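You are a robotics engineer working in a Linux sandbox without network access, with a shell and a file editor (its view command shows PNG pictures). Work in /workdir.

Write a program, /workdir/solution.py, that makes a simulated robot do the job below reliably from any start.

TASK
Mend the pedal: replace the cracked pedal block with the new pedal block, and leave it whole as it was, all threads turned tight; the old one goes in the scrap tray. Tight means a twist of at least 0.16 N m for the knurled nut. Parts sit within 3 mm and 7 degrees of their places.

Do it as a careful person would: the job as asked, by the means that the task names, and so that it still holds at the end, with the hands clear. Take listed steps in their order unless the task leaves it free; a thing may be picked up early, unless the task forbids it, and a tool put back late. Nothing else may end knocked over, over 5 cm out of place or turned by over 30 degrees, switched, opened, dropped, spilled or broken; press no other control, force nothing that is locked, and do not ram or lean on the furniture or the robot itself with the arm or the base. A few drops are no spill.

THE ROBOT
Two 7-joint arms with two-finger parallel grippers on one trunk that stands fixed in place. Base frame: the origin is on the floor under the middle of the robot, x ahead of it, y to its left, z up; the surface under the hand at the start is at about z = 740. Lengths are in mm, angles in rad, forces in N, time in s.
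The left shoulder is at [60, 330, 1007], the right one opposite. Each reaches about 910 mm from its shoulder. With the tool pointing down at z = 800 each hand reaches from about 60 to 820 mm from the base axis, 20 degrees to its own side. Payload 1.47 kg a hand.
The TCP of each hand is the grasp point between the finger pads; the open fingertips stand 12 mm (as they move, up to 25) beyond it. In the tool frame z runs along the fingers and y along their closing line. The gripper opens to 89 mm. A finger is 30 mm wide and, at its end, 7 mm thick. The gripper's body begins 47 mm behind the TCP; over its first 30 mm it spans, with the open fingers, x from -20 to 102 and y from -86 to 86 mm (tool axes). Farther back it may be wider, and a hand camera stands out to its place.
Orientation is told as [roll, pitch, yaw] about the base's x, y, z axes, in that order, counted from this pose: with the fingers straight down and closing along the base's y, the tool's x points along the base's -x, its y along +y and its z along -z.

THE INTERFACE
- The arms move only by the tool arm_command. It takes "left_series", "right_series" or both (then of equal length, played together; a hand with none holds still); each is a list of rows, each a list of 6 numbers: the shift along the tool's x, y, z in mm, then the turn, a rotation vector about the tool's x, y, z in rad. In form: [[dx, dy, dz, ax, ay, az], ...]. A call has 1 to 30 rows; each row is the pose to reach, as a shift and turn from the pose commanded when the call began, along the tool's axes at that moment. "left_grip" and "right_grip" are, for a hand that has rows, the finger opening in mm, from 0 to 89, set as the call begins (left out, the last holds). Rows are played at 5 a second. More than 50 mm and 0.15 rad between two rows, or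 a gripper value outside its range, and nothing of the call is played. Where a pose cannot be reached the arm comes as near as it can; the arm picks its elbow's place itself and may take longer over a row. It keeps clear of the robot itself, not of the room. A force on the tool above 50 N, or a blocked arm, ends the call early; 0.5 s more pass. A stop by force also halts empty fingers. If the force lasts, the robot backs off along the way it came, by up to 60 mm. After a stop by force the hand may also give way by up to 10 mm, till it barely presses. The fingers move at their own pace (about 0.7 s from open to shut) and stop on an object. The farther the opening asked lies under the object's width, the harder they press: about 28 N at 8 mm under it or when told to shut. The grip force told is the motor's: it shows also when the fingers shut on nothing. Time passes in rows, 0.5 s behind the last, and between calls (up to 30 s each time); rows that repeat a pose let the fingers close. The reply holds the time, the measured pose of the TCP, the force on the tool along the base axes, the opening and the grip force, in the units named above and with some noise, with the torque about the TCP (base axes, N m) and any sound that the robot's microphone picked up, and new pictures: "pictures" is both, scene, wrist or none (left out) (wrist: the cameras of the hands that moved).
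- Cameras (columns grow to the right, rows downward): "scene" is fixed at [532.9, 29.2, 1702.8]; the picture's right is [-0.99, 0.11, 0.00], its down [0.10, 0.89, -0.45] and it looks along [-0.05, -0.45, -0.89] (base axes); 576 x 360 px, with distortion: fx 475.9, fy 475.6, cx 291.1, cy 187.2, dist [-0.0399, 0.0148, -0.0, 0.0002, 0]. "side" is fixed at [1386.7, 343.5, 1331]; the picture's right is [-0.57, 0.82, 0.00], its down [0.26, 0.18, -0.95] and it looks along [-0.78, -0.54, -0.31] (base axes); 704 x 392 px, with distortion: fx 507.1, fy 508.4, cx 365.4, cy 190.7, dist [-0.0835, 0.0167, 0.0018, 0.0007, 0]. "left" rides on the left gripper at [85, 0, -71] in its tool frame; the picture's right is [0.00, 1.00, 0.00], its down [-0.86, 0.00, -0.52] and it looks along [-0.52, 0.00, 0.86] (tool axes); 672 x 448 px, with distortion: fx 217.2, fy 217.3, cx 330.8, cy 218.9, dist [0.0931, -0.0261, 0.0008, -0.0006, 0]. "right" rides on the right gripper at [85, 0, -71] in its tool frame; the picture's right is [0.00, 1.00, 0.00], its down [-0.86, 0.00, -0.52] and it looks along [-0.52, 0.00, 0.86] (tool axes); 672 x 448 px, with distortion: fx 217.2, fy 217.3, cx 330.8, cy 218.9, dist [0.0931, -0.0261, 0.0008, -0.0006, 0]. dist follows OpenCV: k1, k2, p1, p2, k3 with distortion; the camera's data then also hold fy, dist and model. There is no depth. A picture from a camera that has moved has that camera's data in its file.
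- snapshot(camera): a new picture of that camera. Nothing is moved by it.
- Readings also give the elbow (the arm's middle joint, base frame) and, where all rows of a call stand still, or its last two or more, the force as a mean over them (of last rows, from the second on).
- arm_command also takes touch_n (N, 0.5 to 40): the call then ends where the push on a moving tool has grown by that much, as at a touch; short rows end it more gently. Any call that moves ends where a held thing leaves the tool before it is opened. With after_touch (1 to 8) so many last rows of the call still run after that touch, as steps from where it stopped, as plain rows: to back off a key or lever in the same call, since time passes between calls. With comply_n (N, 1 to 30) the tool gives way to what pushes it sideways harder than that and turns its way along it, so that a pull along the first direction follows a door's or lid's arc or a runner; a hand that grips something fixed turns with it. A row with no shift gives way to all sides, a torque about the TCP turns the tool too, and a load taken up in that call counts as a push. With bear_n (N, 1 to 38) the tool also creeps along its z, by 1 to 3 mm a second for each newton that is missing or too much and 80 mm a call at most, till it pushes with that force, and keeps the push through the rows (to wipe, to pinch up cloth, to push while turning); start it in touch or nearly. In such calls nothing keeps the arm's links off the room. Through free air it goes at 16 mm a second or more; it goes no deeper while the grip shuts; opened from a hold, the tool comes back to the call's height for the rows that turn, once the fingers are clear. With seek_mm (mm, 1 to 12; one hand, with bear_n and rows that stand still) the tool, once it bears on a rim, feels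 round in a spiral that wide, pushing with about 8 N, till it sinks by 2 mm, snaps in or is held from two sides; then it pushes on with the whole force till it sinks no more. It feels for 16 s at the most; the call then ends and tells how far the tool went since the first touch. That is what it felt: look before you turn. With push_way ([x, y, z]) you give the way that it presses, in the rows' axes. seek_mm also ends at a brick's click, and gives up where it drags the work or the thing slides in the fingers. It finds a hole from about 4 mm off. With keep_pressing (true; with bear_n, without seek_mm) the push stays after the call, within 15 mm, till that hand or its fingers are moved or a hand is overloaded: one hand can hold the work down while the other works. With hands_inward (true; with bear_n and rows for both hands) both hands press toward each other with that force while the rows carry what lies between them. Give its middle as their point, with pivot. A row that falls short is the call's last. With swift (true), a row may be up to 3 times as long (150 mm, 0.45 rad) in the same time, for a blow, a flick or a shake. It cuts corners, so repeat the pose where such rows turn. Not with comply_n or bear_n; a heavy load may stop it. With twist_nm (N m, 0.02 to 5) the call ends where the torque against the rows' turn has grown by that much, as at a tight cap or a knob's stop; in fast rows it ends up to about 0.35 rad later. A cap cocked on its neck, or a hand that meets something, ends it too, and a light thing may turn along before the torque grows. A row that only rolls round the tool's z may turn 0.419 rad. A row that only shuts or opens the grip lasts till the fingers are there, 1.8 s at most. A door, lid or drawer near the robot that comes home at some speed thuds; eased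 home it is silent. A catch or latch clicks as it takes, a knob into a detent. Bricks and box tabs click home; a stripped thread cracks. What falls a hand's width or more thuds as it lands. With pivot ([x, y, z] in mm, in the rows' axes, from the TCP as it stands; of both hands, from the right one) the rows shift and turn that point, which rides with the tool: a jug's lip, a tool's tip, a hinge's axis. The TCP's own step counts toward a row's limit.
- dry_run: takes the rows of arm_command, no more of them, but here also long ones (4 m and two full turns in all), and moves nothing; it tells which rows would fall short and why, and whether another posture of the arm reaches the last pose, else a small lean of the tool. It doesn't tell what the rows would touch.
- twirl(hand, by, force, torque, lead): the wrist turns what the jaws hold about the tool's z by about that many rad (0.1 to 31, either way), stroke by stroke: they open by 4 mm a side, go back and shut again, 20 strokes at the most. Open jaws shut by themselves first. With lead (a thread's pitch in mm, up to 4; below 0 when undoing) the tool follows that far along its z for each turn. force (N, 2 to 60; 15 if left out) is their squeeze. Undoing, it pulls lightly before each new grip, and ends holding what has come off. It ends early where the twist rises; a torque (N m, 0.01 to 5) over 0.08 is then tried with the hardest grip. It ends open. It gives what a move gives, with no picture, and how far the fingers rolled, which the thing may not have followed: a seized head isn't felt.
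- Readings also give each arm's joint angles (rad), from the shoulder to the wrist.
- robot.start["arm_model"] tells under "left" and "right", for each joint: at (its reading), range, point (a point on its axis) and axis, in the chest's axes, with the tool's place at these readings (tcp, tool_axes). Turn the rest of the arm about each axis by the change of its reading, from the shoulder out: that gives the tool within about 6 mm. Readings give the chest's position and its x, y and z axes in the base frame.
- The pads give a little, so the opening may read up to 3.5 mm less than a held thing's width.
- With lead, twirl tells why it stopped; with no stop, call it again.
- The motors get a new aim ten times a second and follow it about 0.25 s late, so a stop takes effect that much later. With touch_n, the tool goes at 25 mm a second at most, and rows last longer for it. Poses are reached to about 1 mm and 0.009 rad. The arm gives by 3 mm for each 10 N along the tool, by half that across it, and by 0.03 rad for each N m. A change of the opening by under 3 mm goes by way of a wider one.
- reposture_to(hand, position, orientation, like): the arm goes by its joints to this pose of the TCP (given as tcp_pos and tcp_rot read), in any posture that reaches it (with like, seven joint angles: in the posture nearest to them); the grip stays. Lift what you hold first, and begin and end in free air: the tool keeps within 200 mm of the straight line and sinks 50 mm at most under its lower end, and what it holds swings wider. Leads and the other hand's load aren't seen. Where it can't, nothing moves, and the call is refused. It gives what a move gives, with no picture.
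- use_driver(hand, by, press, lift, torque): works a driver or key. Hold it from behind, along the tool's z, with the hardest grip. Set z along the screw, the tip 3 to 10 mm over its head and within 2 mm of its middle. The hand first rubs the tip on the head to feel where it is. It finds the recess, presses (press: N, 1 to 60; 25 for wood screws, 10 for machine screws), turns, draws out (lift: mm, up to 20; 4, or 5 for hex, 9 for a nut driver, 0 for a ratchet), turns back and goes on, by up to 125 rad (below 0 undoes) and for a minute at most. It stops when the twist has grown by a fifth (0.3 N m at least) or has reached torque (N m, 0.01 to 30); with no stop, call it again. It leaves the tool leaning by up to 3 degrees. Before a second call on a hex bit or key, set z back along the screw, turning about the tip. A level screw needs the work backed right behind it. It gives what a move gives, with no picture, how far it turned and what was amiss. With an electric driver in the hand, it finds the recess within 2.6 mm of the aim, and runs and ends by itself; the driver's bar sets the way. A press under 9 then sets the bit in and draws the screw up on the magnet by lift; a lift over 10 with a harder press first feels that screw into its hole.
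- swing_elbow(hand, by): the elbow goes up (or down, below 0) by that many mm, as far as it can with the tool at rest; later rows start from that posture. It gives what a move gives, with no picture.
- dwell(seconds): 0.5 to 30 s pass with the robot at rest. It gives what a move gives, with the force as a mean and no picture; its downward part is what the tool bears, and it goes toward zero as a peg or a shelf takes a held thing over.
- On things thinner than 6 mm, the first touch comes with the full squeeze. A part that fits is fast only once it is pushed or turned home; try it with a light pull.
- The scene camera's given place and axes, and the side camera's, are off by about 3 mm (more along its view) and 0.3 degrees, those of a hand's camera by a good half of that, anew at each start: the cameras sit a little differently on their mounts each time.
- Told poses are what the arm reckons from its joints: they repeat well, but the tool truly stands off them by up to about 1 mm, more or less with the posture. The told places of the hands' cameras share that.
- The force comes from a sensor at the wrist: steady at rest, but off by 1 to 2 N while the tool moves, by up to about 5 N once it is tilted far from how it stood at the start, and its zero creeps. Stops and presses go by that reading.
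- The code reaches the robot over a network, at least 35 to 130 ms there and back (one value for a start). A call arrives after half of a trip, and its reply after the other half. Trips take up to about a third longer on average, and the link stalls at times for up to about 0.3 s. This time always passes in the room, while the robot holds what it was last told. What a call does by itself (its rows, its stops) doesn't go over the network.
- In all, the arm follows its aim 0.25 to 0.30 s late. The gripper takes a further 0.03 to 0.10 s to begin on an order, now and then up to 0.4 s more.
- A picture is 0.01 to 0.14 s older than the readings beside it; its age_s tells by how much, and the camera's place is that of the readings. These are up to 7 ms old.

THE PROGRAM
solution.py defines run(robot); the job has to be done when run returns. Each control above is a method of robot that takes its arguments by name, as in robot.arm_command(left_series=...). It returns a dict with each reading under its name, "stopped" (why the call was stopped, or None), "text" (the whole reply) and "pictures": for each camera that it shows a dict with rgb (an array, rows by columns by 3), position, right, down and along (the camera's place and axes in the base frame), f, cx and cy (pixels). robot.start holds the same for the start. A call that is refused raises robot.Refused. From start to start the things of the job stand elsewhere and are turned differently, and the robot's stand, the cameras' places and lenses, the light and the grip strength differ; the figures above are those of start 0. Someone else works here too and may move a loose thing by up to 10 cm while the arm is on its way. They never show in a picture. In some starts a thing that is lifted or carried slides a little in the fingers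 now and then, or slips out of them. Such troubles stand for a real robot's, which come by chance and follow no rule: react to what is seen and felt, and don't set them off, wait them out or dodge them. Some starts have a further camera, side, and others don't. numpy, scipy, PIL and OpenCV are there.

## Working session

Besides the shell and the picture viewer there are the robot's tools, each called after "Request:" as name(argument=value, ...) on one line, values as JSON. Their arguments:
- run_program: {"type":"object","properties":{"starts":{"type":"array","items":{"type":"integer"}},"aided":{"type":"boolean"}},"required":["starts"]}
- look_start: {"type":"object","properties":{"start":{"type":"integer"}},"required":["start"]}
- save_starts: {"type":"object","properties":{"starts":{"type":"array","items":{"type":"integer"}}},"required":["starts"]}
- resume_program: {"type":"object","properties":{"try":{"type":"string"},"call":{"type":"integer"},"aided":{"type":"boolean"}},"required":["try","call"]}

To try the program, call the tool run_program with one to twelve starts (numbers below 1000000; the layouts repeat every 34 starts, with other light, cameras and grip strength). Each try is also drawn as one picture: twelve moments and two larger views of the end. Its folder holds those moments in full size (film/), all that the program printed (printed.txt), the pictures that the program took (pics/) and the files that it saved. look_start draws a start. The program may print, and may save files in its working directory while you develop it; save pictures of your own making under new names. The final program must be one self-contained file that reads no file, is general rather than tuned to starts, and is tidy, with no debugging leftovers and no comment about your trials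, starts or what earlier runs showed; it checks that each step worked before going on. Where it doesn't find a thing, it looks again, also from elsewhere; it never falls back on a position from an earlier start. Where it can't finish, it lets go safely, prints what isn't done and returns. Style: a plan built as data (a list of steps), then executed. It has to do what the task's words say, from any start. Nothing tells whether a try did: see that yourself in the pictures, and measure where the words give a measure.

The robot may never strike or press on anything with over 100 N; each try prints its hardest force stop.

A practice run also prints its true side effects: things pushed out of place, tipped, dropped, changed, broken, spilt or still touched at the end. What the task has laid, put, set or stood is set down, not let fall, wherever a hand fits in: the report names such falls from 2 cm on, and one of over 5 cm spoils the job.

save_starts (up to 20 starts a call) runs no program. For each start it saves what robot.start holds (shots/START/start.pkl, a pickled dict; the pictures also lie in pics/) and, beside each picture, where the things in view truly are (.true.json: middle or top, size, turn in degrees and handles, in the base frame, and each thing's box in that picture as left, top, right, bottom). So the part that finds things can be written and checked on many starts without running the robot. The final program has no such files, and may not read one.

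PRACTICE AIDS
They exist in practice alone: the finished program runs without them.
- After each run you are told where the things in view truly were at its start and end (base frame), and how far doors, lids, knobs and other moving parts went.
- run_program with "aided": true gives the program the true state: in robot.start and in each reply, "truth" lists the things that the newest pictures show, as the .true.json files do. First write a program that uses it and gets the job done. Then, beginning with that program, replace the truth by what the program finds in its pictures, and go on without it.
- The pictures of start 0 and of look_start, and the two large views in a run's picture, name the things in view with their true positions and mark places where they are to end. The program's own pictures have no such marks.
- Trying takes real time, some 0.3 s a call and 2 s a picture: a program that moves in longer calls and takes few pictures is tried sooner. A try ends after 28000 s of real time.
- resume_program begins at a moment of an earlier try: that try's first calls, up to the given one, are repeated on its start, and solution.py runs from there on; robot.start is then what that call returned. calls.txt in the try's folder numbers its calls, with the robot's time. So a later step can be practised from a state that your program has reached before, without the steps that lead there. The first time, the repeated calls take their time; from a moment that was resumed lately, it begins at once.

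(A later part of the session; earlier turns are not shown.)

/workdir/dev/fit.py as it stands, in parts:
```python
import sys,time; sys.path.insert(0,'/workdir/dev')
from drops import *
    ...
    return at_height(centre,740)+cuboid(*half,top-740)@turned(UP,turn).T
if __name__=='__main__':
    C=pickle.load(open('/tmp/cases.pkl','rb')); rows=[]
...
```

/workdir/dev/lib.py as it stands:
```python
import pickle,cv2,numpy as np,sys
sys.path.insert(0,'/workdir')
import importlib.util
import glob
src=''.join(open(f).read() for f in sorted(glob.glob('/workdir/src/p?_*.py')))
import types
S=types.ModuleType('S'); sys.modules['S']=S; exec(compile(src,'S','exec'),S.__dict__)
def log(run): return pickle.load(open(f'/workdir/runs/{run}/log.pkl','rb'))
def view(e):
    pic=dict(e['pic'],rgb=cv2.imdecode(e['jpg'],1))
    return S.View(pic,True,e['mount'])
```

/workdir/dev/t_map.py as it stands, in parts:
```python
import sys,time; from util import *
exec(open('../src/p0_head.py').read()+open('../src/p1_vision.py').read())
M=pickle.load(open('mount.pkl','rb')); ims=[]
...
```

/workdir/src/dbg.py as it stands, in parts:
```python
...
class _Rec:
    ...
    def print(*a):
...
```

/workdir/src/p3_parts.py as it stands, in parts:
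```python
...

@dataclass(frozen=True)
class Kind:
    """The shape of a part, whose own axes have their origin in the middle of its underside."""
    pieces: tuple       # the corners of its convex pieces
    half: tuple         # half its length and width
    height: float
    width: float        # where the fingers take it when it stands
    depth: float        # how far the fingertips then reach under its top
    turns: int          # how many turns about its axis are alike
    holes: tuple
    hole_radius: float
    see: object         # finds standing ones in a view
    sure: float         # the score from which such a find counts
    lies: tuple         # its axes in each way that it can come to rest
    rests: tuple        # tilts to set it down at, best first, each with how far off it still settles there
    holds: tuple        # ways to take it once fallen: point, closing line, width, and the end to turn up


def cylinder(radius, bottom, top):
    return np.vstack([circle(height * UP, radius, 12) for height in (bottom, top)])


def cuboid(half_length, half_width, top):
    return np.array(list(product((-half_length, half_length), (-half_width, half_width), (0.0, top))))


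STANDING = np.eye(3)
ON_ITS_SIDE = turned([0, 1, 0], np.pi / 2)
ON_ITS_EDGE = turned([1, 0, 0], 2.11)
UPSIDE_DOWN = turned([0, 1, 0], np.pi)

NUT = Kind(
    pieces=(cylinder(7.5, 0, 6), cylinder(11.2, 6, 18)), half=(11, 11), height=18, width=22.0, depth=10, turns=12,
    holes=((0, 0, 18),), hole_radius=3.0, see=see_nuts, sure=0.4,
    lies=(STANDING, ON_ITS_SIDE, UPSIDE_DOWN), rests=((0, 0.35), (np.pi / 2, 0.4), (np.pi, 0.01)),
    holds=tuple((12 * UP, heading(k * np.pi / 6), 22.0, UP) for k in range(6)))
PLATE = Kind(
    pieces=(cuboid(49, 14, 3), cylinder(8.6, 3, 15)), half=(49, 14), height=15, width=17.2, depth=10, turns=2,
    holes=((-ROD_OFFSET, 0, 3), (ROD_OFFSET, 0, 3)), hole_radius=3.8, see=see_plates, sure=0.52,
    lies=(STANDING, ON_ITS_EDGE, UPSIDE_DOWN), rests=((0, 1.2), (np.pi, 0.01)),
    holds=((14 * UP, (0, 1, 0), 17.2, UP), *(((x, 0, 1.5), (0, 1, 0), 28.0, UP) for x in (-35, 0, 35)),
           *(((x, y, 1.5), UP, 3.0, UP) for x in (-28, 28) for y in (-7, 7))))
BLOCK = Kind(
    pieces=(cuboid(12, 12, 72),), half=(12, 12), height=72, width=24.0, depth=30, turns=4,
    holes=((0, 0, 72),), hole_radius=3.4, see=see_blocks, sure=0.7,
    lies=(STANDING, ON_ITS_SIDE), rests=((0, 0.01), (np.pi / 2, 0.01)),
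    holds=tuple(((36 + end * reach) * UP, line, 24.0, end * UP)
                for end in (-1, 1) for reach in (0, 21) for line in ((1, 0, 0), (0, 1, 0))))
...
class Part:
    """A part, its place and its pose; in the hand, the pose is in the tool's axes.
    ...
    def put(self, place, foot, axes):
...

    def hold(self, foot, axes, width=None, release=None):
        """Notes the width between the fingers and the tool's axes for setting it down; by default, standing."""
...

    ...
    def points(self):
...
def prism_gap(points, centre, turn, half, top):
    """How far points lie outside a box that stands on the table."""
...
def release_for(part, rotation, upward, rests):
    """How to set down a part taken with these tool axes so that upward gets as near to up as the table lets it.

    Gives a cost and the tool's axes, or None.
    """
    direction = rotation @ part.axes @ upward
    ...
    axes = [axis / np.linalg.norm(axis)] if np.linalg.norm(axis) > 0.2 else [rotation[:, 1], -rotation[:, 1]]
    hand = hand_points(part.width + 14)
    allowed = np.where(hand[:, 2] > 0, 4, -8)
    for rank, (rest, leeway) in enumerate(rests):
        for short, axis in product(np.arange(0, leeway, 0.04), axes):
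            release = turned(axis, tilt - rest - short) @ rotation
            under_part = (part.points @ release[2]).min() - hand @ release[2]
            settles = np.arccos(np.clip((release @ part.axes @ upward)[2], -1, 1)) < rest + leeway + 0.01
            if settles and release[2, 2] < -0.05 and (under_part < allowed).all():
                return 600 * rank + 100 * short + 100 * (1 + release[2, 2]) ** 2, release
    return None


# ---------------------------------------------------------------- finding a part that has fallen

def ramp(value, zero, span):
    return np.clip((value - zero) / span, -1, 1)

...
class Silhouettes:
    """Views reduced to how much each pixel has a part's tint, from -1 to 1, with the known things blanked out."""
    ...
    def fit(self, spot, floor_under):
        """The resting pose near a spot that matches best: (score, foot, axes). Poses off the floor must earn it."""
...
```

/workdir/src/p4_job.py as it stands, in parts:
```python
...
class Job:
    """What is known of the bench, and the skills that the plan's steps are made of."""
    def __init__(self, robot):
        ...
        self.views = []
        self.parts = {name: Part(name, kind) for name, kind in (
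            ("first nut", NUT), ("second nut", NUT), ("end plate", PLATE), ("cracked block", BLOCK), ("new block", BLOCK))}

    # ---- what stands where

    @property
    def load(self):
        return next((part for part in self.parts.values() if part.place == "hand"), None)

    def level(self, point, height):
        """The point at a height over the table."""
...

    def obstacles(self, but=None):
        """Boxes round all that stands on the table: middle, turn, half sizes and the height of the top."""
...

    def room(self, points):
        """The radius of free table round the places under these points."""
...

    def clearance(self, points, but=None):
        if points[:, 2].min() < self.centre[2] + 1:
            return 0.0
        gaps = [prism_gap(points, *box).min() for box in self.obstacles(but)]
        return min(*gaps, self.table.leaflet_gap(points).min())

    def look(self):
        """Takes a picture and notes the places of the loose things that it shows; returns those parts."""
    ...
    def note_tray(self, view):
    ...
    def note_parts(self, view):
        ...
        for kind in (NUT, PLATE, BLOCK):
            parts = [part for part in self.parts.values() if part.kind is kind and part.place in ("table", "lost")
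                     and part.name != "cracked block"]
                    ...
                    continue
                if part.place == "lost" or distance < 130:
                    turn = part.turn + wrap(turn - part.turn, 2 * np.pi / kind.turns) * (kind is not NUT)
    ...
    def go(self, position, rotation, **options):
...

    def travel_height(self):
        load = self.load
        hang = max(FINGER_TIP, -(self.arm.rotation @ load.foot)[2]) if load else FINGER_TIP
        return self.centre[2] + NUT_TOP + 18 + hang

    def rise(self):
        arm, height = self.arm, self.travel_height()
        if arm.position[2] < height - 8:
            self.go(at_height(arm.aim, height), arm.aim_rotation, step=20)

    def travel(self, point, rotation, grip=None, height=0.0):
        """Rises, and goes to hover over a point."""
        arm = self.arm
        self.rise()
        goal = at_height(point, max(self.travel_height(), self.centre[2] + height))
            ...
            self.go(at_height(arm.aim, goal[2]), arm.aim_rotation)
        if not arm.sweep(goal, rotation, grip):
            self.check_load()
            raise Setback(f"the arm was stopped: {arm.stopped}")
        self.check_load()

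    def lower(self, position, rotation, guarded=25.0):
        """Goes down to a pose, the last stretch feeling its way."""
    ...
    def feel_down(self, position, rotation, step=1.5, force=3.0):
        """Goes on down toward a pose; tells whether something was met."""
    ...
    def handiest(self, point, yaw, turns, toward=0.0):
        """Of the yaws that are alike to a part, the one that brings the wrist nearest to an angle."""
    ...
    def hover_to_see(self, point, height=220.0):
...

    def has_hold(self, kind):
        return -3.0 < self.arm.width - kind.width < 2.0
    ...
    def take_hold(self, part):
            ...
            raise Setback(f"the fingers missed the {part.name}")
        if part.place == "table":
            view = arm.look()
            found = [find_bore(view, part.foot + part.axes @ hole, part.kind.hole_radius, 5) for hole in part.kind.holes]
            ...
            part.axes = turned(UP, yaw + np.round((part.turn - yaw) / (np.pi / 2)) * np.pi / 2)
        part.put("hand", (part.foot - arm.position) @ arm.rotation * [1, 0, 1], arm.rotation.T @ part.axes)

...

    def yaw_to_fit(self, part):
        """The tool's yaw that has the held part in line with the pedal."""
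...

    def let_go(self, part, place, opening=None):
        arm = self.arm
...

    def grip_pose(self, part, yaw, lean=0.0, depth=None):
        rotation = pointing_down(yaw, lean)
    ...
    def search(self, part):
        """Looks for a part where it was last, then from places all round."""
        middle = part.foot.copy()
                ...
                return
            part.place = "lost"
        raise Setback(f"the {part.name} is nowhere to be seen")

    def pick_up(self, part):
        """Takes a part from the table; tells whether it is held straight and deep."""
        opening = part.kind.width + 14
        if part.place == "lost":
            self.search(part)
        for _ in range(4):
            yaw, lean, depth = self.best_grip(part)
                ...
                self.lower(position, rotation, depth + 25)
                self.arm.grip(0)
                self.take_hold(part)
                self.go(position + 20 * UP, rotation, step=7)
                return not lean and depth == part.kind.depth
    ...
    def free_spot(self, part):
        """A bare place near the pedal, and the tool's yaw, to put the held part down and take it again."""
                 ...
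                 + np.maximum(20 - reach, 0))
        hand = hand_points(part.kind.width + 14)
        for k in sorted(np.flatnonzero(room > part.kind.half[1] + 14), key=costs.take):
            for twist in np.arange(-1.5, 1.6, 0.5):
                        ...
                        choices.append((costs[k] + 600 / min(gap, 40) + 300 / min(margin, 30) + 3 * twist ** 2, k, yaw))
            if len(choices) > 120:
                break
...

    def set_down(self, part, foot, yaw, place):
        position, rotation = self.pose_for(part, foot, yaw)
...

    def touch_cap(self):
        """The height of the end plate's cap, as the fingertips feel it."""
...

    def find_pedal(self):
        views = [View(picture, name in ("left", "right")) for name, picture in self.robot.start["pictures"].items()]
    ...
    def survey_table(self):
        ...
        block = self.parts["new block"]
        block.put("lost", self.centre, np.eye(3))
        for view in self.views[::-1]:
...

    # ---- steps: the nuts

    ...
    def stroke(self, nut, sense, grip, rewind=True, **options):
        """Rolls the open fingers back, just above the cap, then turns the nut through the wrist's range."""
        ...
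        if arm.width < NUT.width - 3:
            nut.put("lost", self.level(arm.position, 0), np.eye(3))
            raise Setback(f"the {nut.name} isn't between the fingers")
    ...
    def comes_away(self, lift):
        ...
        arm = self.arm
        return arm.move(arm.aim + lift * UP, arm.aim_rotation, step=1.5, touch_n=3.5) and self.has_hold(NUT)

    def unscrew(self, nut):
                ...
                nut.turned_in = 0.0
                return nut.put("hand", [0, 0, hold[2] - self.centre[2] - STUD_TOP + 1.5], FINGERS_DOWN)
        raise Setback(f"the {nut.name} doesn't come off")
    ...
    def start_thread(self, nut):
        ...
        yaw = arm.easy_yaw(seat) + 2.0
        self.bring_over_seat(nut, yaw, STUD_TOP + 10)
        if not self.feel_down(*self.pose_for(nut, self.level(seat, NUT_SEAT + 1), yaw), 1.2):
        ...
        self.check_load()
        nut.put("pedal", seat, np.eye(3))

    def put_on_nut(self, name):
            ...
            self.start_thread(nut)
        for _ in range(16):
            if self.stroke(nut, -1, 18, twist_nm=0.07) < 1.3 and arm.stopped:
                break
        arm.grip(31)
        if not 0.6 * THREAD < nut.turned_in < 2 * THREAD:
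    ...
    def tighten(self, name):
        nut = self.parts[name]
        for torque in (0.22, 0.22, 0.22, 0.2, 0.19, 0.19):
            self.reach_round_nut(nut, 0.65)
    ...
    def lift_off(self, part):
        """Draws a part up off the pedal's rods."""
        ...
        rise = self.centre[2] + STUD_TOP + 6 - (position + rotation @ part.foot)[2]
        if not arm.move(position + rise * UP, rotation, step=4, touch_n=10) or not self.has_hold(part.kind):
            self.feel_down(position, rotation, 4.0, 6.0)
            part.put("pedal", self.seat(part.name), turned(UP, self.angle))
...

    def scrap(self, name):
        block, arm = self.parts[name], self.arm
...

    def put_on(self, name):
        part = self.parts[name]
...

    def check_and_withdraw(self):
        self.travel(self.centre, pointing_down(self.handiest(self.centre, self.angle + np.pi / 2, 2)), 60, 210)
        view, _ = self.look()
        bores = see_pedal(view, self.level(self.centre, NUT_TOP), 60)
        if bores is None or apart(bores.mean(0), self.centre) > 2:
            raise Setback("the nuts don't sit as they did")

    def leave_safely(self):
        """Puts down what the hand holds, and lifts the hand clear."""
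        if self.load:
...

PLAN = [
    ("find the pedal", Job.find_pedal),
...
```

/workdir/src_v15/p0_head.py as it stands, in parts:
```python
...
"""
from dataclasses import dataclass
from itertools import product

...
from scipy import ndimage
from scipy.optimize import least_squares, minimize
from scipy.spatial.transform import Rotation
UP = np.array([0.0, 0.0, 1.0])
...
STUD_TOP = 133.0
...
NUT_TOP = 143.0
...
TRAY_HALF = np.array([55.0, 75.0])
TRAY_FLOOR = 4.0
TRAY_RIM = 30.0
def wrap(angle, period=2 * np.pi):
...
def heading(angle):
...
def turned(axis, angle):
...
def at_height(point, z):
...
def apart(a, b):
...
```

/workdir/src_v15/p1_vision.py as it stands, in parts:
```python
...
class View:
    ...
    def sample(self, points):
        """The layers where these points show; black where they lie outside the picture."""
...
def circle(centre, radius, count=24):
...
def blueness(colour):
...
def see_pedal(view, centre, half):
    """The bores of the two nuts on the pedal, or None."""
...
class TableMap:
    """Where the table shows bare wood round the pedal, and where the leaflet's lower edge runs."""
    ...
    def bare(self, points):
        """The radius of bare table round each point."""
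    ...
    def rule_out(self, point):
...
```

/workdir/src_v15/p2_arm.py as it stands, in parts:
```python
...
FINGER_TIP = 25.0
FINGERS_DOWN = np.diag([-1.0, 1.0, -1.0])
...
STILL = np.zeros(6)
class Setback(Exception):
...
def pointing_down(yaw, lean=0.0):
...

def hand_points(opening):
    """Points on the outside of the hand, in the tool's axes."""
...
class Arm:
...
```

```bash
cd /workdir/src && python - <<'E'
def sub(path, pairs):
    s=open(path).read()
    for a,b in pairs:
        assert s.count(a)==1,(s.count(a),a)
        s=s.replace(a,b)
    open(path,'w').write(s)
def between(s,a,b):
    i=s.index(a); return s[i:s.index(b,i)]
sub('p0_head.py',[("from dataclasses import dataclass\n","from dataclasses import dataclass, replace\nfrom functools import lru_cache\n"),
 ("import least_squares, minimize","import least_squares")])
sub('p2_arm.py',[("def hand_points(opening):","@lru_cache(maxsize=32)\ndef hand_points(opening):")])
s=open('p3_parts.py').read()
sub('p3_parts.py',[(between(s,"    def hold(self","    @property\n    def top"),
'''    def hold(self, foot, axes, width, release=None):
        """Notes a hold; release is the tool's axes for setting down a part that was taken as it had fallen."""
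        self.put("hand", foot, axes)
        self.width, self.release = width, release

    @property
    def setting_axes(self):
        return self.axes.T if self.release is None else self.release

''')])
s=open('p4_job.py').read()
sub('p4_job.py',[
(between(s,"        self.parts = {name","\n    # ---- what stands"),
'''        self.parts = {part.name: part for part in (
            Part("first nut", NUT, brassy), Part("second nut", NUT, brassy), Part("end plate", PLATE, steely),
            Part("cracked block", BLOCK, dingy), Part("new block", BLOCK, creamy))}
'''),
(between(s,"    def obstacles(","    def room("),
'''    def floors(self):
        """The pedal's base and the tray's bottom as boxes: middle, turn, half sizes and the height of the top."""
        base = [(self.centre, self.angle, (66, 46), self.centre[2] + 12)]
        return base + ([(*self.tray, TRAY_HALF, self.centre[2] + TRAY_FLOOR)] if self.tray else [])

    def things(self, but=None):
        """Boxes round the pedal, its clamp and the parts that stand about."""
        tall = NUT_TOP if self.parts["end plate"].place == "pedal" else STUD_TOP
        pedal = [(self.centre, self.angle, half, self.centre[2] + top) for half, top in (((30, 34), 52), ((50, 15), tall))]
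        return pedal + [(part.foot, part.turn, part.kind.half, part.top[2]) for part in self.parts.values()
                        if part.place in ("table", "tray") and part is not but]

    def obstacles(self, but=None):
        boxes = self.floors() + self.things(but)
        if self.tray:
            middle, turn = self.tray
            for across, (reach, run) in enumerate((TRAY_HALF, TRAY_HALF[::-1])):
                normal = turn + across * np.pi / 2
                boxes += [(middle + side * reach * heading(normal), normal, (7, run + 7), self.centre[2] + TRAY_RIM)
                          for side in (-1, 1)]
        return boxes

    def floor_under(self, point):
        tops = [box[3] for box in self.floors() if prism_gap(at_height(point, 0)[None], *box)[0] < 0]
        return max(tops, default=self.centre[2])

'''),
('''    def clearance(self, points, but=None):
        if points[:, 2].min() < self.centre[2] + 1:
            return 0.0
        gaps = [prism_gap(points, *box).min() for box in self.obstacles(but)]
''','''    def clearance(self, points, but=None, floor=0.0):
        """How far points that lie over the table, or over a higher floor, keep from all that rises above it."""
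        if points[:, 2].min() < max(self.centre[2], floor) + 1:
            return 0.0
        gaps = [prism_gap(points, *box).min() for box in self.obstacles(but) if box[3] > floor]
'''),
('part.place in ("table", "lost")','part.place in ("table", "unseen")'),
('if part.place == "lost" or distance < 130','if part.place == "unseen" or distance < 130'),
(between(s,"    def travel_height(","    def travel("),
'''    def travel_height(self):
        load, hang = self.load, FINGER_TIP
        if load:
            hang = max(hang, *(-(load.points @ axes[2]).min() for axes in (self.arm.rotation, load.setting_axes)))
        return self.centre[2] + NUT_TOP + 18 + hang

    def rise(self):
        arm, height = self.arm, self.travel_height()
        if arm.position[2] < height - 8:
            self.go(at_height(arm.aim, height), arm.aim_rotation, step=20)
        if leans_far(arm.rotation):
            self.go(arm.aim, pointing_down(yaw_of(arm.rotation)))

'''),
('''        if not arm.sweep(goal, rotation, grip):
            self.check_load()
            raise Setback(f"the arm was stopped: {arm.stopped}")
''','''        if not arm.sweep(goal, pointing_down(yaw_of(rotation)) if leans_far(rotation) else rotation, grip):
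            self.check_load()
            raise Setback(f"the arm was stopped: {arm.stopped}")
        if leans_far(rotation):
            self.go(goal, rotation)
            if not arm.is_at(goal, rotation):
                self.table.rule_out(point)
                raise Setback("the hand can't lean that far there")
'''),
(between(s,"    def has_hold(","        if part.place == \"table\":\n            view"),
'''    def has_hold(self, width):
        return -3.0 < self.arm.width - width < 2.0

    def check_load(self):
        part, arm = self.load, self.arm
        if part and not self.has_hold(part.width):
            seat = self.seat(part.name)
            if apart(arm.position, seat) < 6 and part.release is None:
                part.put("pedal", seat, turned(UP, self.angle))
            else:
                part.put("lost", self.level(arm.position, 0), STANDING)
            raise Setback(f"the {part.name} has left the fingers")

    def shut_on(self, part, width):
        self.arm.grip(0)
        if not self.has_hold(width):
            self.arm.grip(max(width, self.arm.width) + 14)
            part.put("lost", self.level(part.middle, 0), STANDING)
            raise Setback(f"the fingers missed the {part.name}")

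    def take_hold(self, part):
        """Grips a standing part and notes how it sits between the fingers, which have centred it."""
        arm = self.arm
        self.shut_on(part, part.kind.width)
'''),
(between(s,'        part.put("hand", (part.foot - arm.position)',"    def yaw_to_fit"),
'''        part.hold((part.foot - arm.position) @ arm.rotation * [1, 0, 1], arm.rotation.T @ part.axes, part.kind.width)

    def pose_for(self, part, place, yaw):
        """The tool's pose, at a yaw, that has the held part resting on a place."""
        rotation = turned(UP, yaw - yaw_of(part.setting_axes)) @ part.setting_axes
        lowest = min((part.points @ rotation[2]).min(), (hand_points(part.width + 14) @ rotation[2]).min() - 2)
        return place - at_height(rotation @ part.middle, lowest), rotation

'''),
(between(s,"    def let_go(","    def grip_pose("),
'''    def let_go(self, part, place, spare=13):
        arm = self.arm
        part.put(place, arm.position + arm.rotation @ part.foot, arm.rotation @ part.axes)
        if place == "table":
            part.put("table" if part.release is None else "lost", self.level(part.foot, 0), turned(UP, part.turn))
        arm.grip(part.width + spare)
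        self.go(arm.aim + (part.kind.depth + 8) * UP, arm.aim_rotation, step=10)

'''),
('''        """Looks for a part where it was last, then from places all round."""''','''        """Looks for a standing part where it was last, then from places all round."""'''),
('''            part.place = "lost"
        raise Setback(f"the {part.name} is nowhere to be seen")
''','''            part.place = "unseen"
        part.place = "lost"
        raise Setback(f"the {part.name} isn't seen standing anywhere")
'''),
('''        if part.place == "lost":
            self.search(part)
        for _ in range(4):''','''        for _ in range(4):'''),
('''                self.arm.grip(0)
                self.take_hold(part)
''','''                self.take_hold(part)
'''),
(between(s,"        hand = hand_points(part.kind.width + 14)\n        for k in sorted","            if len(choices) > 120"),
'''        hand = hand_points(part.width + 14)
        for k in sorted(np.flatnonzero(room > part.kind.half[1] + 14), key=costs.take):
            for twist in np.arange(-1.5, 1.6, 0.5):
                yaw = arm.easy_yaw(spots[k]) + twist
                position, rotation = self.pose_for(part, spots[k], yaw)
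                margin = self.room(position + part.points @ rotation.T).min()
                top_away = (rotation @ part.axes[:, 2]) @ heading(arm.bearing(spots[k]))
                if margin > 10 and top_away < 0.4 and arm.slack(position, rotation) > 6:
                    setting = position + hand @ rotation.T
                    taking = spots[k] + (part.kind.height - part.kind.depth + FINGER_TIP) * UP + hand @ pointing_down(yaw).T
                    gap = min(self.clearance(setting), self.clearance(taking))
                    over_unknown = np.mean(self.table.bare(setting[setting[:, 2] < spots[k][2] + 50]) == 0)
                    if gap > 8:
                        choices.append((costs[k] + 600 / min(gap, 40) + 300 / min(margin, 30) + 3 * twist ** 2
                                        + 150 * over_unknown, k, yaw))
'''),
(between(s,"    def set_down(","    def touch_cap("),
'''    def set_down(self, part, spot, yaw, place):
        position, rotation = self.pose_for(part, spot, yaw)
        self.lower(position + (part.kind.depth + 6) * UP, rotation, 0)
        if not self.feel_down(position - 8 * UP, rotation, 2.5):
            self.table.rule_out(spot)
            raise Setback(f"nothing is felt under the {part.name}")
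        self.let_go(part, place)

    def set_aside(self, part):
        spot, yaw = self.free_spot(part)
        self.travel(*self.pose_for(part, spot, yaw))
        self.look()
        if self.room(spot[None])[0] < part.kind.half[1] + 8:
            raise Setback(f"the place for the {part.name} is no longer free")
        self.set_down(part, spot, yaw, "table")

    def put_by(self, part):
        """Ends with the part standing on the table, wherever and however it is now."""
        for _ in range(5):
            if part.place == "hand":
                self.set_aside(part)
            if part.place == "unseen":
                self.search(part)
            if part.place == "lost":
                self.find_fallen(part)
            if part.place == "table":
                return
            self.take_fallen(part, part.kind.rests)
        raise Setback(f"the {part.name} doesn't stay standing")

    def fetch(self, part):
        """Ends with the part straight in the hand, after taking a new grip at a free place if need be."""
        for _ in range(3):
            self.put_by(part)
            if self.pick_up(part):
                return
        raise Setback(f"the {part.name} can't be gripped straight")

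    # ---- parts that have fallen

    def look_round(self, point, lowest):
        """Views of a point from three sides, from as little above a height as the things round it allow."""
        views, hand = [], hand_points(60)
        for twist in (-1.9, 0.0, 1.9):
            rotation = pointing_down(self.arm.easy_yaw(point) + twist)
            self.travel(point, rotation, 60, lowest)
            for height in np.arange(lowest, self.arm.position[2] - self.centre[2] - 15, 15):
                if self.clearance(self.level(point, height) + hand @ rotation.T) > 15:
                    self.lower(self.level(point, height), rotation)
                    break
            views.append(self.arm.look())
        return views

    def silhouettes(self, views, part):
        known = [self.level(middle, 0) + cuboid(*half, top - self.centre[2]) @ turned(UP, turn).T
                 for middle, turn, half, top in self.things(part)]
        return Silhouettes(views, part, known)

    def could_hold(self, points, last):
        """Whether a fallen part could lie there, in reach: where the table was bare, at the pedal or in the tray."""
        near = [prism_gap(points, *box) < 45 for box in self.floors() + [(last, 0.0, (20, 20), last[2])]]
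        reach = np.linalg.norm((points - self.arm.shoulder)[:, :2], axis=1)
        return np.any([self.table.bare(points) > 0, *near], axis=0) & (reach > 180) & (reach < 780)

    def find_fallen(self, part):
        """Looks for a part that may lie in any way: first from high up, then closely at the likeliest places."""
        last, tried = self.level(part.foot, 0), []
        out = heading(self.arm.bearing(last))
        for lookout in (last, last - 130 * out + 130 * np.cross(UP, out), last - 130 * out - 130 * np.cross(UP, out)):
            far = self.silhouettes(self.look_round(lookout, 220), part)
            spots = far.spots(self.level(lookout, 14), lambda points: self.could_hold(points, last))
            for score, foot, axes in sorted((far.fit(spot, self.floor_under) for spot in spots), key=lambda fit: -fit[0]):
                guess = replace(part, foot=foot, axes=axes)
                if score < 0.5 or any(apart(guess.middle, place) < 25 for place in tried):
                    continue
                tried.append(guess.middle)
                near = self.silhouettes(self.look_round(guess.middle, guess.points[:, 2].max() - last[2] + 48), part)
                score, foot, axes = near.fit(guess.middle, self.floor_under)
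                if score > 1.0:
                    part.put("fallen", foot, axes)
                    if axes[2, 2] > 0.99 and foot[2] < last[2] + 3:
                        part.put("table", self.level(foot, 0), turned(UP, part.turn))
                    return
        raise Setback(f"the {part.name} is nowhere to be seen")

    def ways_to_take(self, part, rests):
        """The grips on a fallen part that keep clear of other things: cost, the tool's pose, and the part as held."""
        floor = self.floor_under(part.middle)
        flattest = min(abs(part.axes[2] @ line) for _, line, _, _ in part.kind.holds)
        for (own_point, own_line, width, upward), side in product(part.kind.holds, (-1, 1)):
            point, line = part.foot + part.axes @ own_point, part.axes @ own_line
            yaw = np.arctan2(line[1], line[0]) + side * np.pi / 2
            twist = wrap(yaw - self.arm.easy_yaw(point))
            if abs(line[2]) > flattest + 0.1 or abs(twist) > 2.5:
                continue
            squared = turned(heading(yaw), side * np.arcsin(line[2])) @ part.axes
            for lean in np.arange(-6, 7) * 0.09:
                rotation = pointing_down(yaw, lean)
                depth = min(8.0, (point[2] - floor - 2 - 15 * abs(np.sin(lean))) / np.cos(lean))
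                position = point + (depth - FINGER_TIP) * rotation[:, 2]
                gap = self.clearance(position + hand_points(width + 16) @ rotation.T, part, floor)
                if depth < 4 or gap < 2 or self.arm.slack(position, rotation) < 6:
                    continue
                held = replace(part)
                held.hold((point - squared @ own_point - position) @ rotation, rotation.T @ squared, width)
                cost, held.release = release_for(held, rotation, upward, rests)
                if held.release is not None:
                    cost += 400 / min(gap, 30) + 100 / depth + 3 * twist ** 2 + 0.3 * np.linalg.norm(point - part.middle)
                    yield cost, position, rotation, held

    def take_fallen(self, part, rests):
        """Takes a fallen part in the way that lets it be set down at the best of these tilts."""
        way = min(self.ways_to_take(part, rests), key=lambda choice: choice[0], default=None)
        over = part.points[:, 2].max() - self.floor_under(part.middle) + 8
        part.place = "lost"
        if way is None:
            raise Setback(f"the hand has no way to the {part.name}")
        _, position, rotation, held = way
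        self.travel(position, rotation, held.width + 16)
        self.lower(position + over * UP, rotation, 0)
        if self.feel_down(position, rotation, 2.5, 5.0) and self.arm.position[2] > position[2] + 3:
            raise Setback(f"the fingers don't get down round the {part.name}")
        self.shut_on(part, held.width)
        part.hold(held.foot, held.axes, held.width, held.release)
        self.go(position + 20 * UP, rotation, step=7)

    # ---- at the pedal

    def bring_over_seat(self, part, yaw):
        """Holds the part so high over the rods that it clears them even if it has slid in the fingers."""
        pose = self.pose_for(part, self.level(self.seat(part.name), STUD_TOP + part.kind.depth), yaw)
        self.travel(*pose)
        self.lower(*pose, 0)

'''),
(between(s,'        block.put("lost", self.centre','    # ---- steps: the nuts'),
'''        block.put("unseen", self.centre, STANDING)
        for view in self.views[::-1]:
            self.note_tray(view)
            self.note_parts(view)
        if block.place == "unseen":
            self.search(block)
        for lookout in circle(self.centre, 120, 4):
            if not self.tray:
                self.hover_to_see(lookout, 280)
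        if not self.tray:
            raise Setback("the scrap tray is nowhere to be seen")

'''),
('nut.put("lost", self.level(arm.position, 0), np.eye(3))','nut.put("lost", self.level(arm.position, 0), STANDING)'),
('self.has_hold(NUT)','self.has_hold(NUT.width)'),
('return nut.put("hand", [0, 0, hold[2] - self.centre[2] - STUD_TOP + 1.5], FINGERS_DOWN)','return nut.hold([0, 0, hold[2] - self.centre[2] - STUD_TOP + 1.5], FINGERS_DOWN, NUT.width)'),
('self.bring_over_seat(nut, yaw, STUD_TOP + 10)','self.bring_over_seat(nut, yaw)'),
('nut.put("pedal", seat, np.eye(3))','nut.put("pedal", seat, STANDING)'),
('''        for _ in range(16):
            if self.stroke(nut, -1, 18, twist_nm=0.07) < 1.3 and arm.stopped:
                break
''','''        stops = 0
        for _ in range(18):
            angle = self.stroke(nut, -1, 18, twist_nm=0.07)
            stops = stops + 1 if arm.stopped else 0
            if stops > 1 and angle < 1.3:
                break
'''),
('(0.22, 0.22, 0.22, 0.2, 0.19, 0.19)','(0.22, 0.22, 0.2, 0.19, 0.18, 0.175, 0.17, 0.17)'),
('''        arm.grip(0)
        self.take_hold(part)
        rise =''','''        self.take_hold(part)
        rise ='''),
('or not self.has_hold(part.kind):\n            self.feel_down','or not self.has_hold(part.width):\n            self.feel_down'),
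(between(s,"    def scrap(","    def put_on(self"),
'''    def take_off_block(self, name):
        if self.parts[name].place == "pedal":
            self.lift_off(self.parts[name])

    def scrap(self, name):
        block = self.parts[name]
        self.take_off_block(name)
        if block.place != "hand":
            self.find_fallen(block)
            self.take_fallen(block, BLOCK.rests[:1] if block.axes[2, 2] > 0.9 else BLOCK.rests[1:])
        self.set_down(block, *self.bring_over_tray(block), "tray")
        self.rise()
        view, _ = self.look()
        if apart(self.tray[0], block.middle) > 40 or blueness(view.sample(circle(block.middle, 6))).mean() > 0.5:
            block.place = "lost"
            raise Setback(f"the {name} isn't seen in the tray")

    def bring_over_tray(self, part):
        """Follows the tray till the held part is close over its middle; gives that place and the tool's yaw."""
        arm, hand = self.arm, hand_points(38)

        def cost(twist):
            position, rotation = self.pose_for(part, middle, arm.easy_yaw(middle) + twist)
            gap = self.clearance(position + hand @ rotation.T, floor=middle[2])
            return 600 / np.clip(gap, 0.1, 40) + 3 * twist ** 2

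        for _ in range(4):
            middle = self.level(self.tray[0], TRAY_FLOOR)
            yaw = arm.easy_yaw(middle) + min(np.arange(-2.0, 2.1, 0.25), key=cost)
            position, rotation = self.pose_for(part, middle, yaw)
            self.travel(position, rotation)
            self.look()
            if apart(self.tray[0], middle) < 12:
                self.lower(position + 55 * UP, rotation, 0)
                self.look()
            if apart(self.tray[0], middle) < 12:
                return middle, yaw
        raise Setback("the scrap tray doesn't keep its place")

    def slide_on(self, part):
        """Threads the held part onto the rods and lowers it to its seat, feeling round wherever it catches.

        A part that has slid in the fingers meets its seat early: a low stop counts if feeling round leads no deeper.
        """
        arm, seat = self.arm, self.seat(part.name)
        yaw = self.yaw_to_fit(part)
        _, rotation = self.pose_for(part, seat, yaw)

        def to_go():
            return (arm.position + arm.rotation @ part.foot)[2] - seat[2]

        self.bring_over_seat(part, yaw)
        entered, caught = self.centre[2] + STUD_TOP - 7 - seat[2], np.inf
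        for goal, step, force in [(entered, 1.5, 3.0), (10, 3.5, 5.0), (10, 3.5, 7.0)] + [(-7, 1.5, 5.0)] * 3:
            if to_go() > goal + 2 and self.feel_down(arm.aim + (goal - to_go()) * UP, rotation, step, force):
                if to_go() < 4 or caught - 2 < to_go() < 0.7 * part.kind.depth:
                    self.let_go(part, "pedal", 11)
                    return part.put("pedal", seat, turned(UP, self.angle))
                caught = to_go()
                arm.command([STILL] * 2, bear_n=6, seek_mm=5)
                self.check_load()
        raise Setback(f"the {part.name} doesn't go down on the rods")

'''),
(between(s,"    def check_and_withdraw(","    def leave_safely("),
'''    def check_and_withdraw(self):
        for yaw in (self.angle + np.pi / 2, self.angle):
            self.travel(self.centre, pointing_down(self.handiest(self.centre, yaw, 2)), 60, 210)
            bores = see_pedal(self.arm.look(), self.level(self.centre, NUT_TOP), 60)
            if bores is not None and apart(bores.mean(0), self.centre) < 2:
                return
        raise Setback("the nuts don't sit as they did")

'''),
(s[s.index("PLAN = ["):],
'''@dataclass(frozen=True)
class Step:
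    """A step of the plan; the later ones can't be done without a vital one."""
    what: str
    skill: object
    arguments: tuple = ()
    vital: bool = True


PLAN = [
    Step("find the pedal", Job.find_pedal),
    Step("measure the pedal", Job.measure_pedal),
    Step("tell which block is cracked", Job.find_cracked_block),
    Step("find the new block, the tray and room on the table", Job.survey_table),
    Step("take off the first nut", Job.take_off_nut, ("first nut",)),
    Step("take off the second nut", Job.take_off_nut, ("second nut",)),
    Step("take off the end plate", Job.take_off_plate, ("end plate",)),
    Step("take off the cracked block", Job.take_off_block, ("cracked block",)),
    Step("put the cracked block in the scrap tray", Job.scrap, ("cracked block",), vital=False),
    Step("put on the new block", Job.put_on, ("new block",)),
    Step("put on the end plate", Job.put_on, ("end plate",)),
    Step("screw on the second nut", Job.put_on_nut, ("second nut",)),
    Step("screw on the first nut", Job.put_on_nut, ("first nut",)),
    Step("tighten the first nut", Job.tighten, ("first nut",), vital=False),
    Step("tighten the second nut", Job.tighten, ("second nut",), vital=False),
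    Step("check the pedal and lift the hand clear", Job.check_and_withdraw),
]
LET_GO = Step("let go safely", Job.leave_safely)
ATTEMPTS = 6


def attempt(job, step):
    """Runs a step until it has worked; tells whether it has."""
    for _ in range(ATTEMPTS):
        try:
            step.skill(job, *step.arguments)
            return True
        except (Setback, job.robot.Refused) as trouble:
            print(f"{step.what}: {trouble}")
    return False


def run(robot):
    job, undone = Job(robot), []
    for number, step in enumerate(PLAN):
        if not attempt(job, step):
            attempt(job, LET_GO)
            undone += PLAN[number:] if step.vital else [step]
            if step.vital:
                break
    if undone:
        print("Not done:", "; ".join(step.what for step in undone))
    else:
        print("The pedal is mended, and the cracked block is in the scrap tray.")
'''),
])
sub('p2_arm.py',[("@lru_cache","def leans_far(rotation):\n    return rotation[2, 2] > -0.75\n\n\n@lru_cache")])
sub('p3_parts.py',[("    Gives a cost and the tool's axes, or None.\n","    Gives a cost and the tool's axes, which are None if there is no way.\n"),("release\n    return None","release\n    return np.inf, None")])
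E
cd .. && cat > dev/t_ways.py <<'E'
import sys,time; sys.path.insert(0,'/workdir/dev')
from lib import *
from S import *
np.set_printoptions(precision=2,suppress=True,linewidth=200)
def make_job(run):
    L=log(run); pre=[e for e in L if e['tag'].startswith(('find_pedal','measure'))][-4:]
    e1=[e for e in L if not e['tag'].startswith(('find_pedal','measure'))][0]
    class R: start=pickle.load(open(f'/workdir/shots/{int(run.split("start")[1])%34}/start.pkl','rb'))
    j=Job(R); j.centre,j.angle=e1['centre'],e1['angle']
    j.arm=min(j.arms,key=lambda a:apart(a.shoulder,j.centre))
    j.views=[view(e) for e in pre]; j.table=TableMap(j.views,j.centre)
    for v in j.views[::-1]: j.note_tray(v)
    for p in j.parts.values(): p.put('pedal',j.seat(p.name),STANDING)
    return j
if __name__=='__main__':
    j=make_job('016_start119')
    for name in ('first nut','end plate','new block'):
        p=j.parts[name]
        p.hold([0,0,30],FINGERS_DOWN,p.kind.width); spot,_=j.free_spot(p)
        for li,lie in enumerate(p.kind.lies):
            for a in (0,1.5,3.1):
                axes=turned(UP,j.arm.bearing(spot)+a)@lie
                pts=np.vstack(p.kind.pieces)@axes.T
                p.put('fallen',spot-at_height(axes[:,2]*p.kind.height/2,pts[:,2].min()),axes)
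                t=time.time(); W=sorted(j.ways_to_take(p,p.kind.rests),key=lambda w:w[0])
                if not W: print(name,li,a,'none'); continue
                c,pos,rot,h=W[0]
                lean=lambda r:np.arcsin(r[2,0])
                out=f"{name} lie{li} a={a} n={len(W)} cost={c:.0f} twist={wrap(yaw_of(rot)-j.arm.easy_yaw(spot)):.2f} lean={lean(rot):.2f} w={h.width} mid={h.middle} -> lean={lean(h.release):.2f} cant={np.arcsin(h.release[2,1]):.2f} tilt={np.arccos((h.release@h.axes)[2,2].clip(-1,1)):.2f} {time.time()-t:.1f}s"
                p.hold(h.foot,h.axes,h.width,h.release); t=time.time()
                s,yaw=j.free_spot(p); pos,rot=j.pose_for(p,s,yaw)
                print(out,f"| twist {wrap(yaw-j.arm.easy_yaw(s)):.1f} drop {(pos+p.points@rot.T)[:,2].min()-s[2]:.1f} {time.time()-t:.1f}s")
        p.put('pedal',j.seat(name),STANDING)
E
python dev/t_ways.py
```

```text
first nut lie0 a=0 n=67 cost=28 twist=0.52 lean=0.00 w=22.0 mid=[ 0.  0. 20.] -> lean=0.00 cant=0.00 tilt=0.00 0.2s | twist 0.5 drop 0.0 0.6s
first nut lie0 a=1.5 n=67 cost=27 twist=0.45 lean=0.00 w=22.0 mid=[ 0.  0. 20.] -> lean=0.00 cant=0.00 tilt=0.00 0.1s | twist 0.5 drop 0.0 0.6s
first nut lie0 a=3.1 n=67 cost=27 twist=0.48 lean=0.00 w=22.0 mid=[ 0.  0. 20.] -> lean=0.00 cant=0.00 tilt=0.00 0.1s | twist 0.5 drop 0.0 0.6s
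first nut lie1 a=0 n=4 cost=639 twist=0.00 lean=0.36 w=22.0 mid=[-2.81 -0.   19.76] -> lean=0.36 cant=0.00 tilt=1.57 0.0s | twist -1.5 drop 0.0 0.7s
first nut lie1 a=1.5 n=18 cost=86 twist=1.50 lean=-0.36 w=22.0 mid=[-2.81 -0.   21.87] -> lean=1.05 cant=0.00 tilt=0.16 0.0s | twist 0.5 drop 4.1 0.9s
first nut lie1 a=3.1 n=5 cost=635 twist=-0.04 lean=0.27 w=22.0 mid=[ 2.89  0.   20.41] -> lean=0.27 cant=0.00 tilt=1.57 0.0s | twist 0.5 drop 0.0 0.7s
first nut lie2 a=0 n=7 cost=1240 twist=0.52 lean=0.00 w=22.0 mid=[ 0. -0. 18.] -> lean=0.00 cant=0.00 tilt=3.14 0.1s | twist 0.5 drop 0.0 0.6s
first nut lie2 a=1.5 n=7 cost=1240 twist=0.45 lean=0.00 w=22.0 mid=[ 0. -0. 18.] -> lean=0.00 cant=0.00 tilt=3.14 0.1s | twist 0.5 drop 0.0 0.6s
first nut lie2 a=3.1 n=7 cost=1240 twist=0.48 lean=0.00 w=22.0 mid=[-0.  0. 18.] -> lean=-0.00 cant=-0.00 tilt=3.14 0.1s | twist 0.5 drop 0.0 0.6s
end plate lie0 a=0 n=10 cost=28 twist=0.00 lean=0.00 w=17.2 mid=[ 0.   0.  23.5] -> lean=0.00 cant=0.00 tilt=0.00 0.1s | twist 0.0 drop 0.0 0.4s
end plate lie0 a=1.5 n=24 cost=35 twist=1.50 lean=0.00 w=17.2 mid=[ 0.   0.  23.5] -> lean=0.00 cant=0.00 tilt=0.00 0.1s | twist 0.0 drop 0.0 0.4s
end plate lie0 a=3.1 n=10 cost=28 twist=-0.04 lean=0.00 w=17.2 mid=[ 0.   0.  23.5] -> lean=0.00 cant=-0.00 tilt=0.00 0.1s | twist 0.0 drop 0.0 0.4s
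end plate lie1 a=0 n=20 cost=116 twist=0.00 lean=0.00 w=3.0 mid=[28.  6. 24.] -> lean=0.00 cant=0.89 tilt=0.68 0.1s | twist 0.0 drop 5.5 0.5s
end plate lie1 a=1.5 n=44 cost=123 twist=1.50 lean=0.00 w=3.0 mid=[-28.   6.  24.] -> lean=-0.00 cant=0.89 tilt=0.68 0.2s | twist 0.0 drop 5.5 0.5s
end plate lie1 a=3.1 n=20 cost=116 twist=-0.04 lean=0.00 w=3.0 mid=[28. -6. 24.] -> lean=-0.00 cant=-0.89 tilt=0.68 0.1s | twist -0.5 drop 5.5 2.1s
end plate lie2 a=0 n=29 cost=628 twist=0.00 lean=0.00 w=28.0 mid=[ 0. -0. 23.] -> lean=0.00 cant=0.00 tilt=3.14 0.1s | twist 0.0 drop 0.0 0.4s
end plate lie2 a=1.5 n=66 cost=248 twist=1.50 lean=-0.54 w=28.0 mid=[-26.93   0.    43.72] -> lean=1.48 cant=-0.00 tilt=1.12 0.2s | twist -1.5 drop 0.0 0.9s
end plate lie2 a=3.1 n=29 cost=628 twist=-0.04 lean=0.00 w=28.0 mid=[-0. -0. 23.] -> lean=-0.00 cant=-0.00 tilt=3.14 0.1s | twist 0.0 drop 0.0 0.4s
new block lie0 a=0 n=64 cost=26 twist=0.00 lean=0.36 w=24.0 mid=[-0.  0. 17.] -> lean=0.36 cant=-0.00 tilt=0.00 0.2s | twist 0.5 drop 0.0 0.7s
new block lie0 a=1.5 n=64 cost=26 twist=-0.07 lean=0.36 w=24.0 mid=[ 0. -0. 17.] -> lean=0.36 cant=-0.00 tilt=0.00 0.2s | twist 0.5 drop 0.0 0.7s
new block lie0 a=3.1 n=64 cost=26 twist=-0.04 lean=0.36 w=24.0 mid=[ 0. -0. 17.] -> lean=0.36 cant=0.00 tilt=0.00 0.2s | twist 0.5 drop 0.0 0.7s
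new block lie1 a=0 n=17 cost=633 twist=0.00 lean=0.18 w=24.0 mid=[20.66 -0.   21.32] -> lean=0.18 cant=0.00 tilt=1.57 0.1s | twist -1.5 drop 0.0 0.7s
new block lie1 a=1.5 n=72 cost=82 twist=1.50 lean=-0.36 w=24.0 mid=[-0.   -0.   19.96] -> lean=1.21 cant=0.00 tilt=0.00 0.1s | twist 0.5 drop 0.0 0.8s
new block lie1 a=3.1 n=16 cost=633 twist=-0.04 lean=0.18 w=24.0 mid=[20.66  0.   21.32] -> lean=0.18 cant=0.00 tilt=1.57 0.1s | twist 0.5 drop 0.0 0.6s
```

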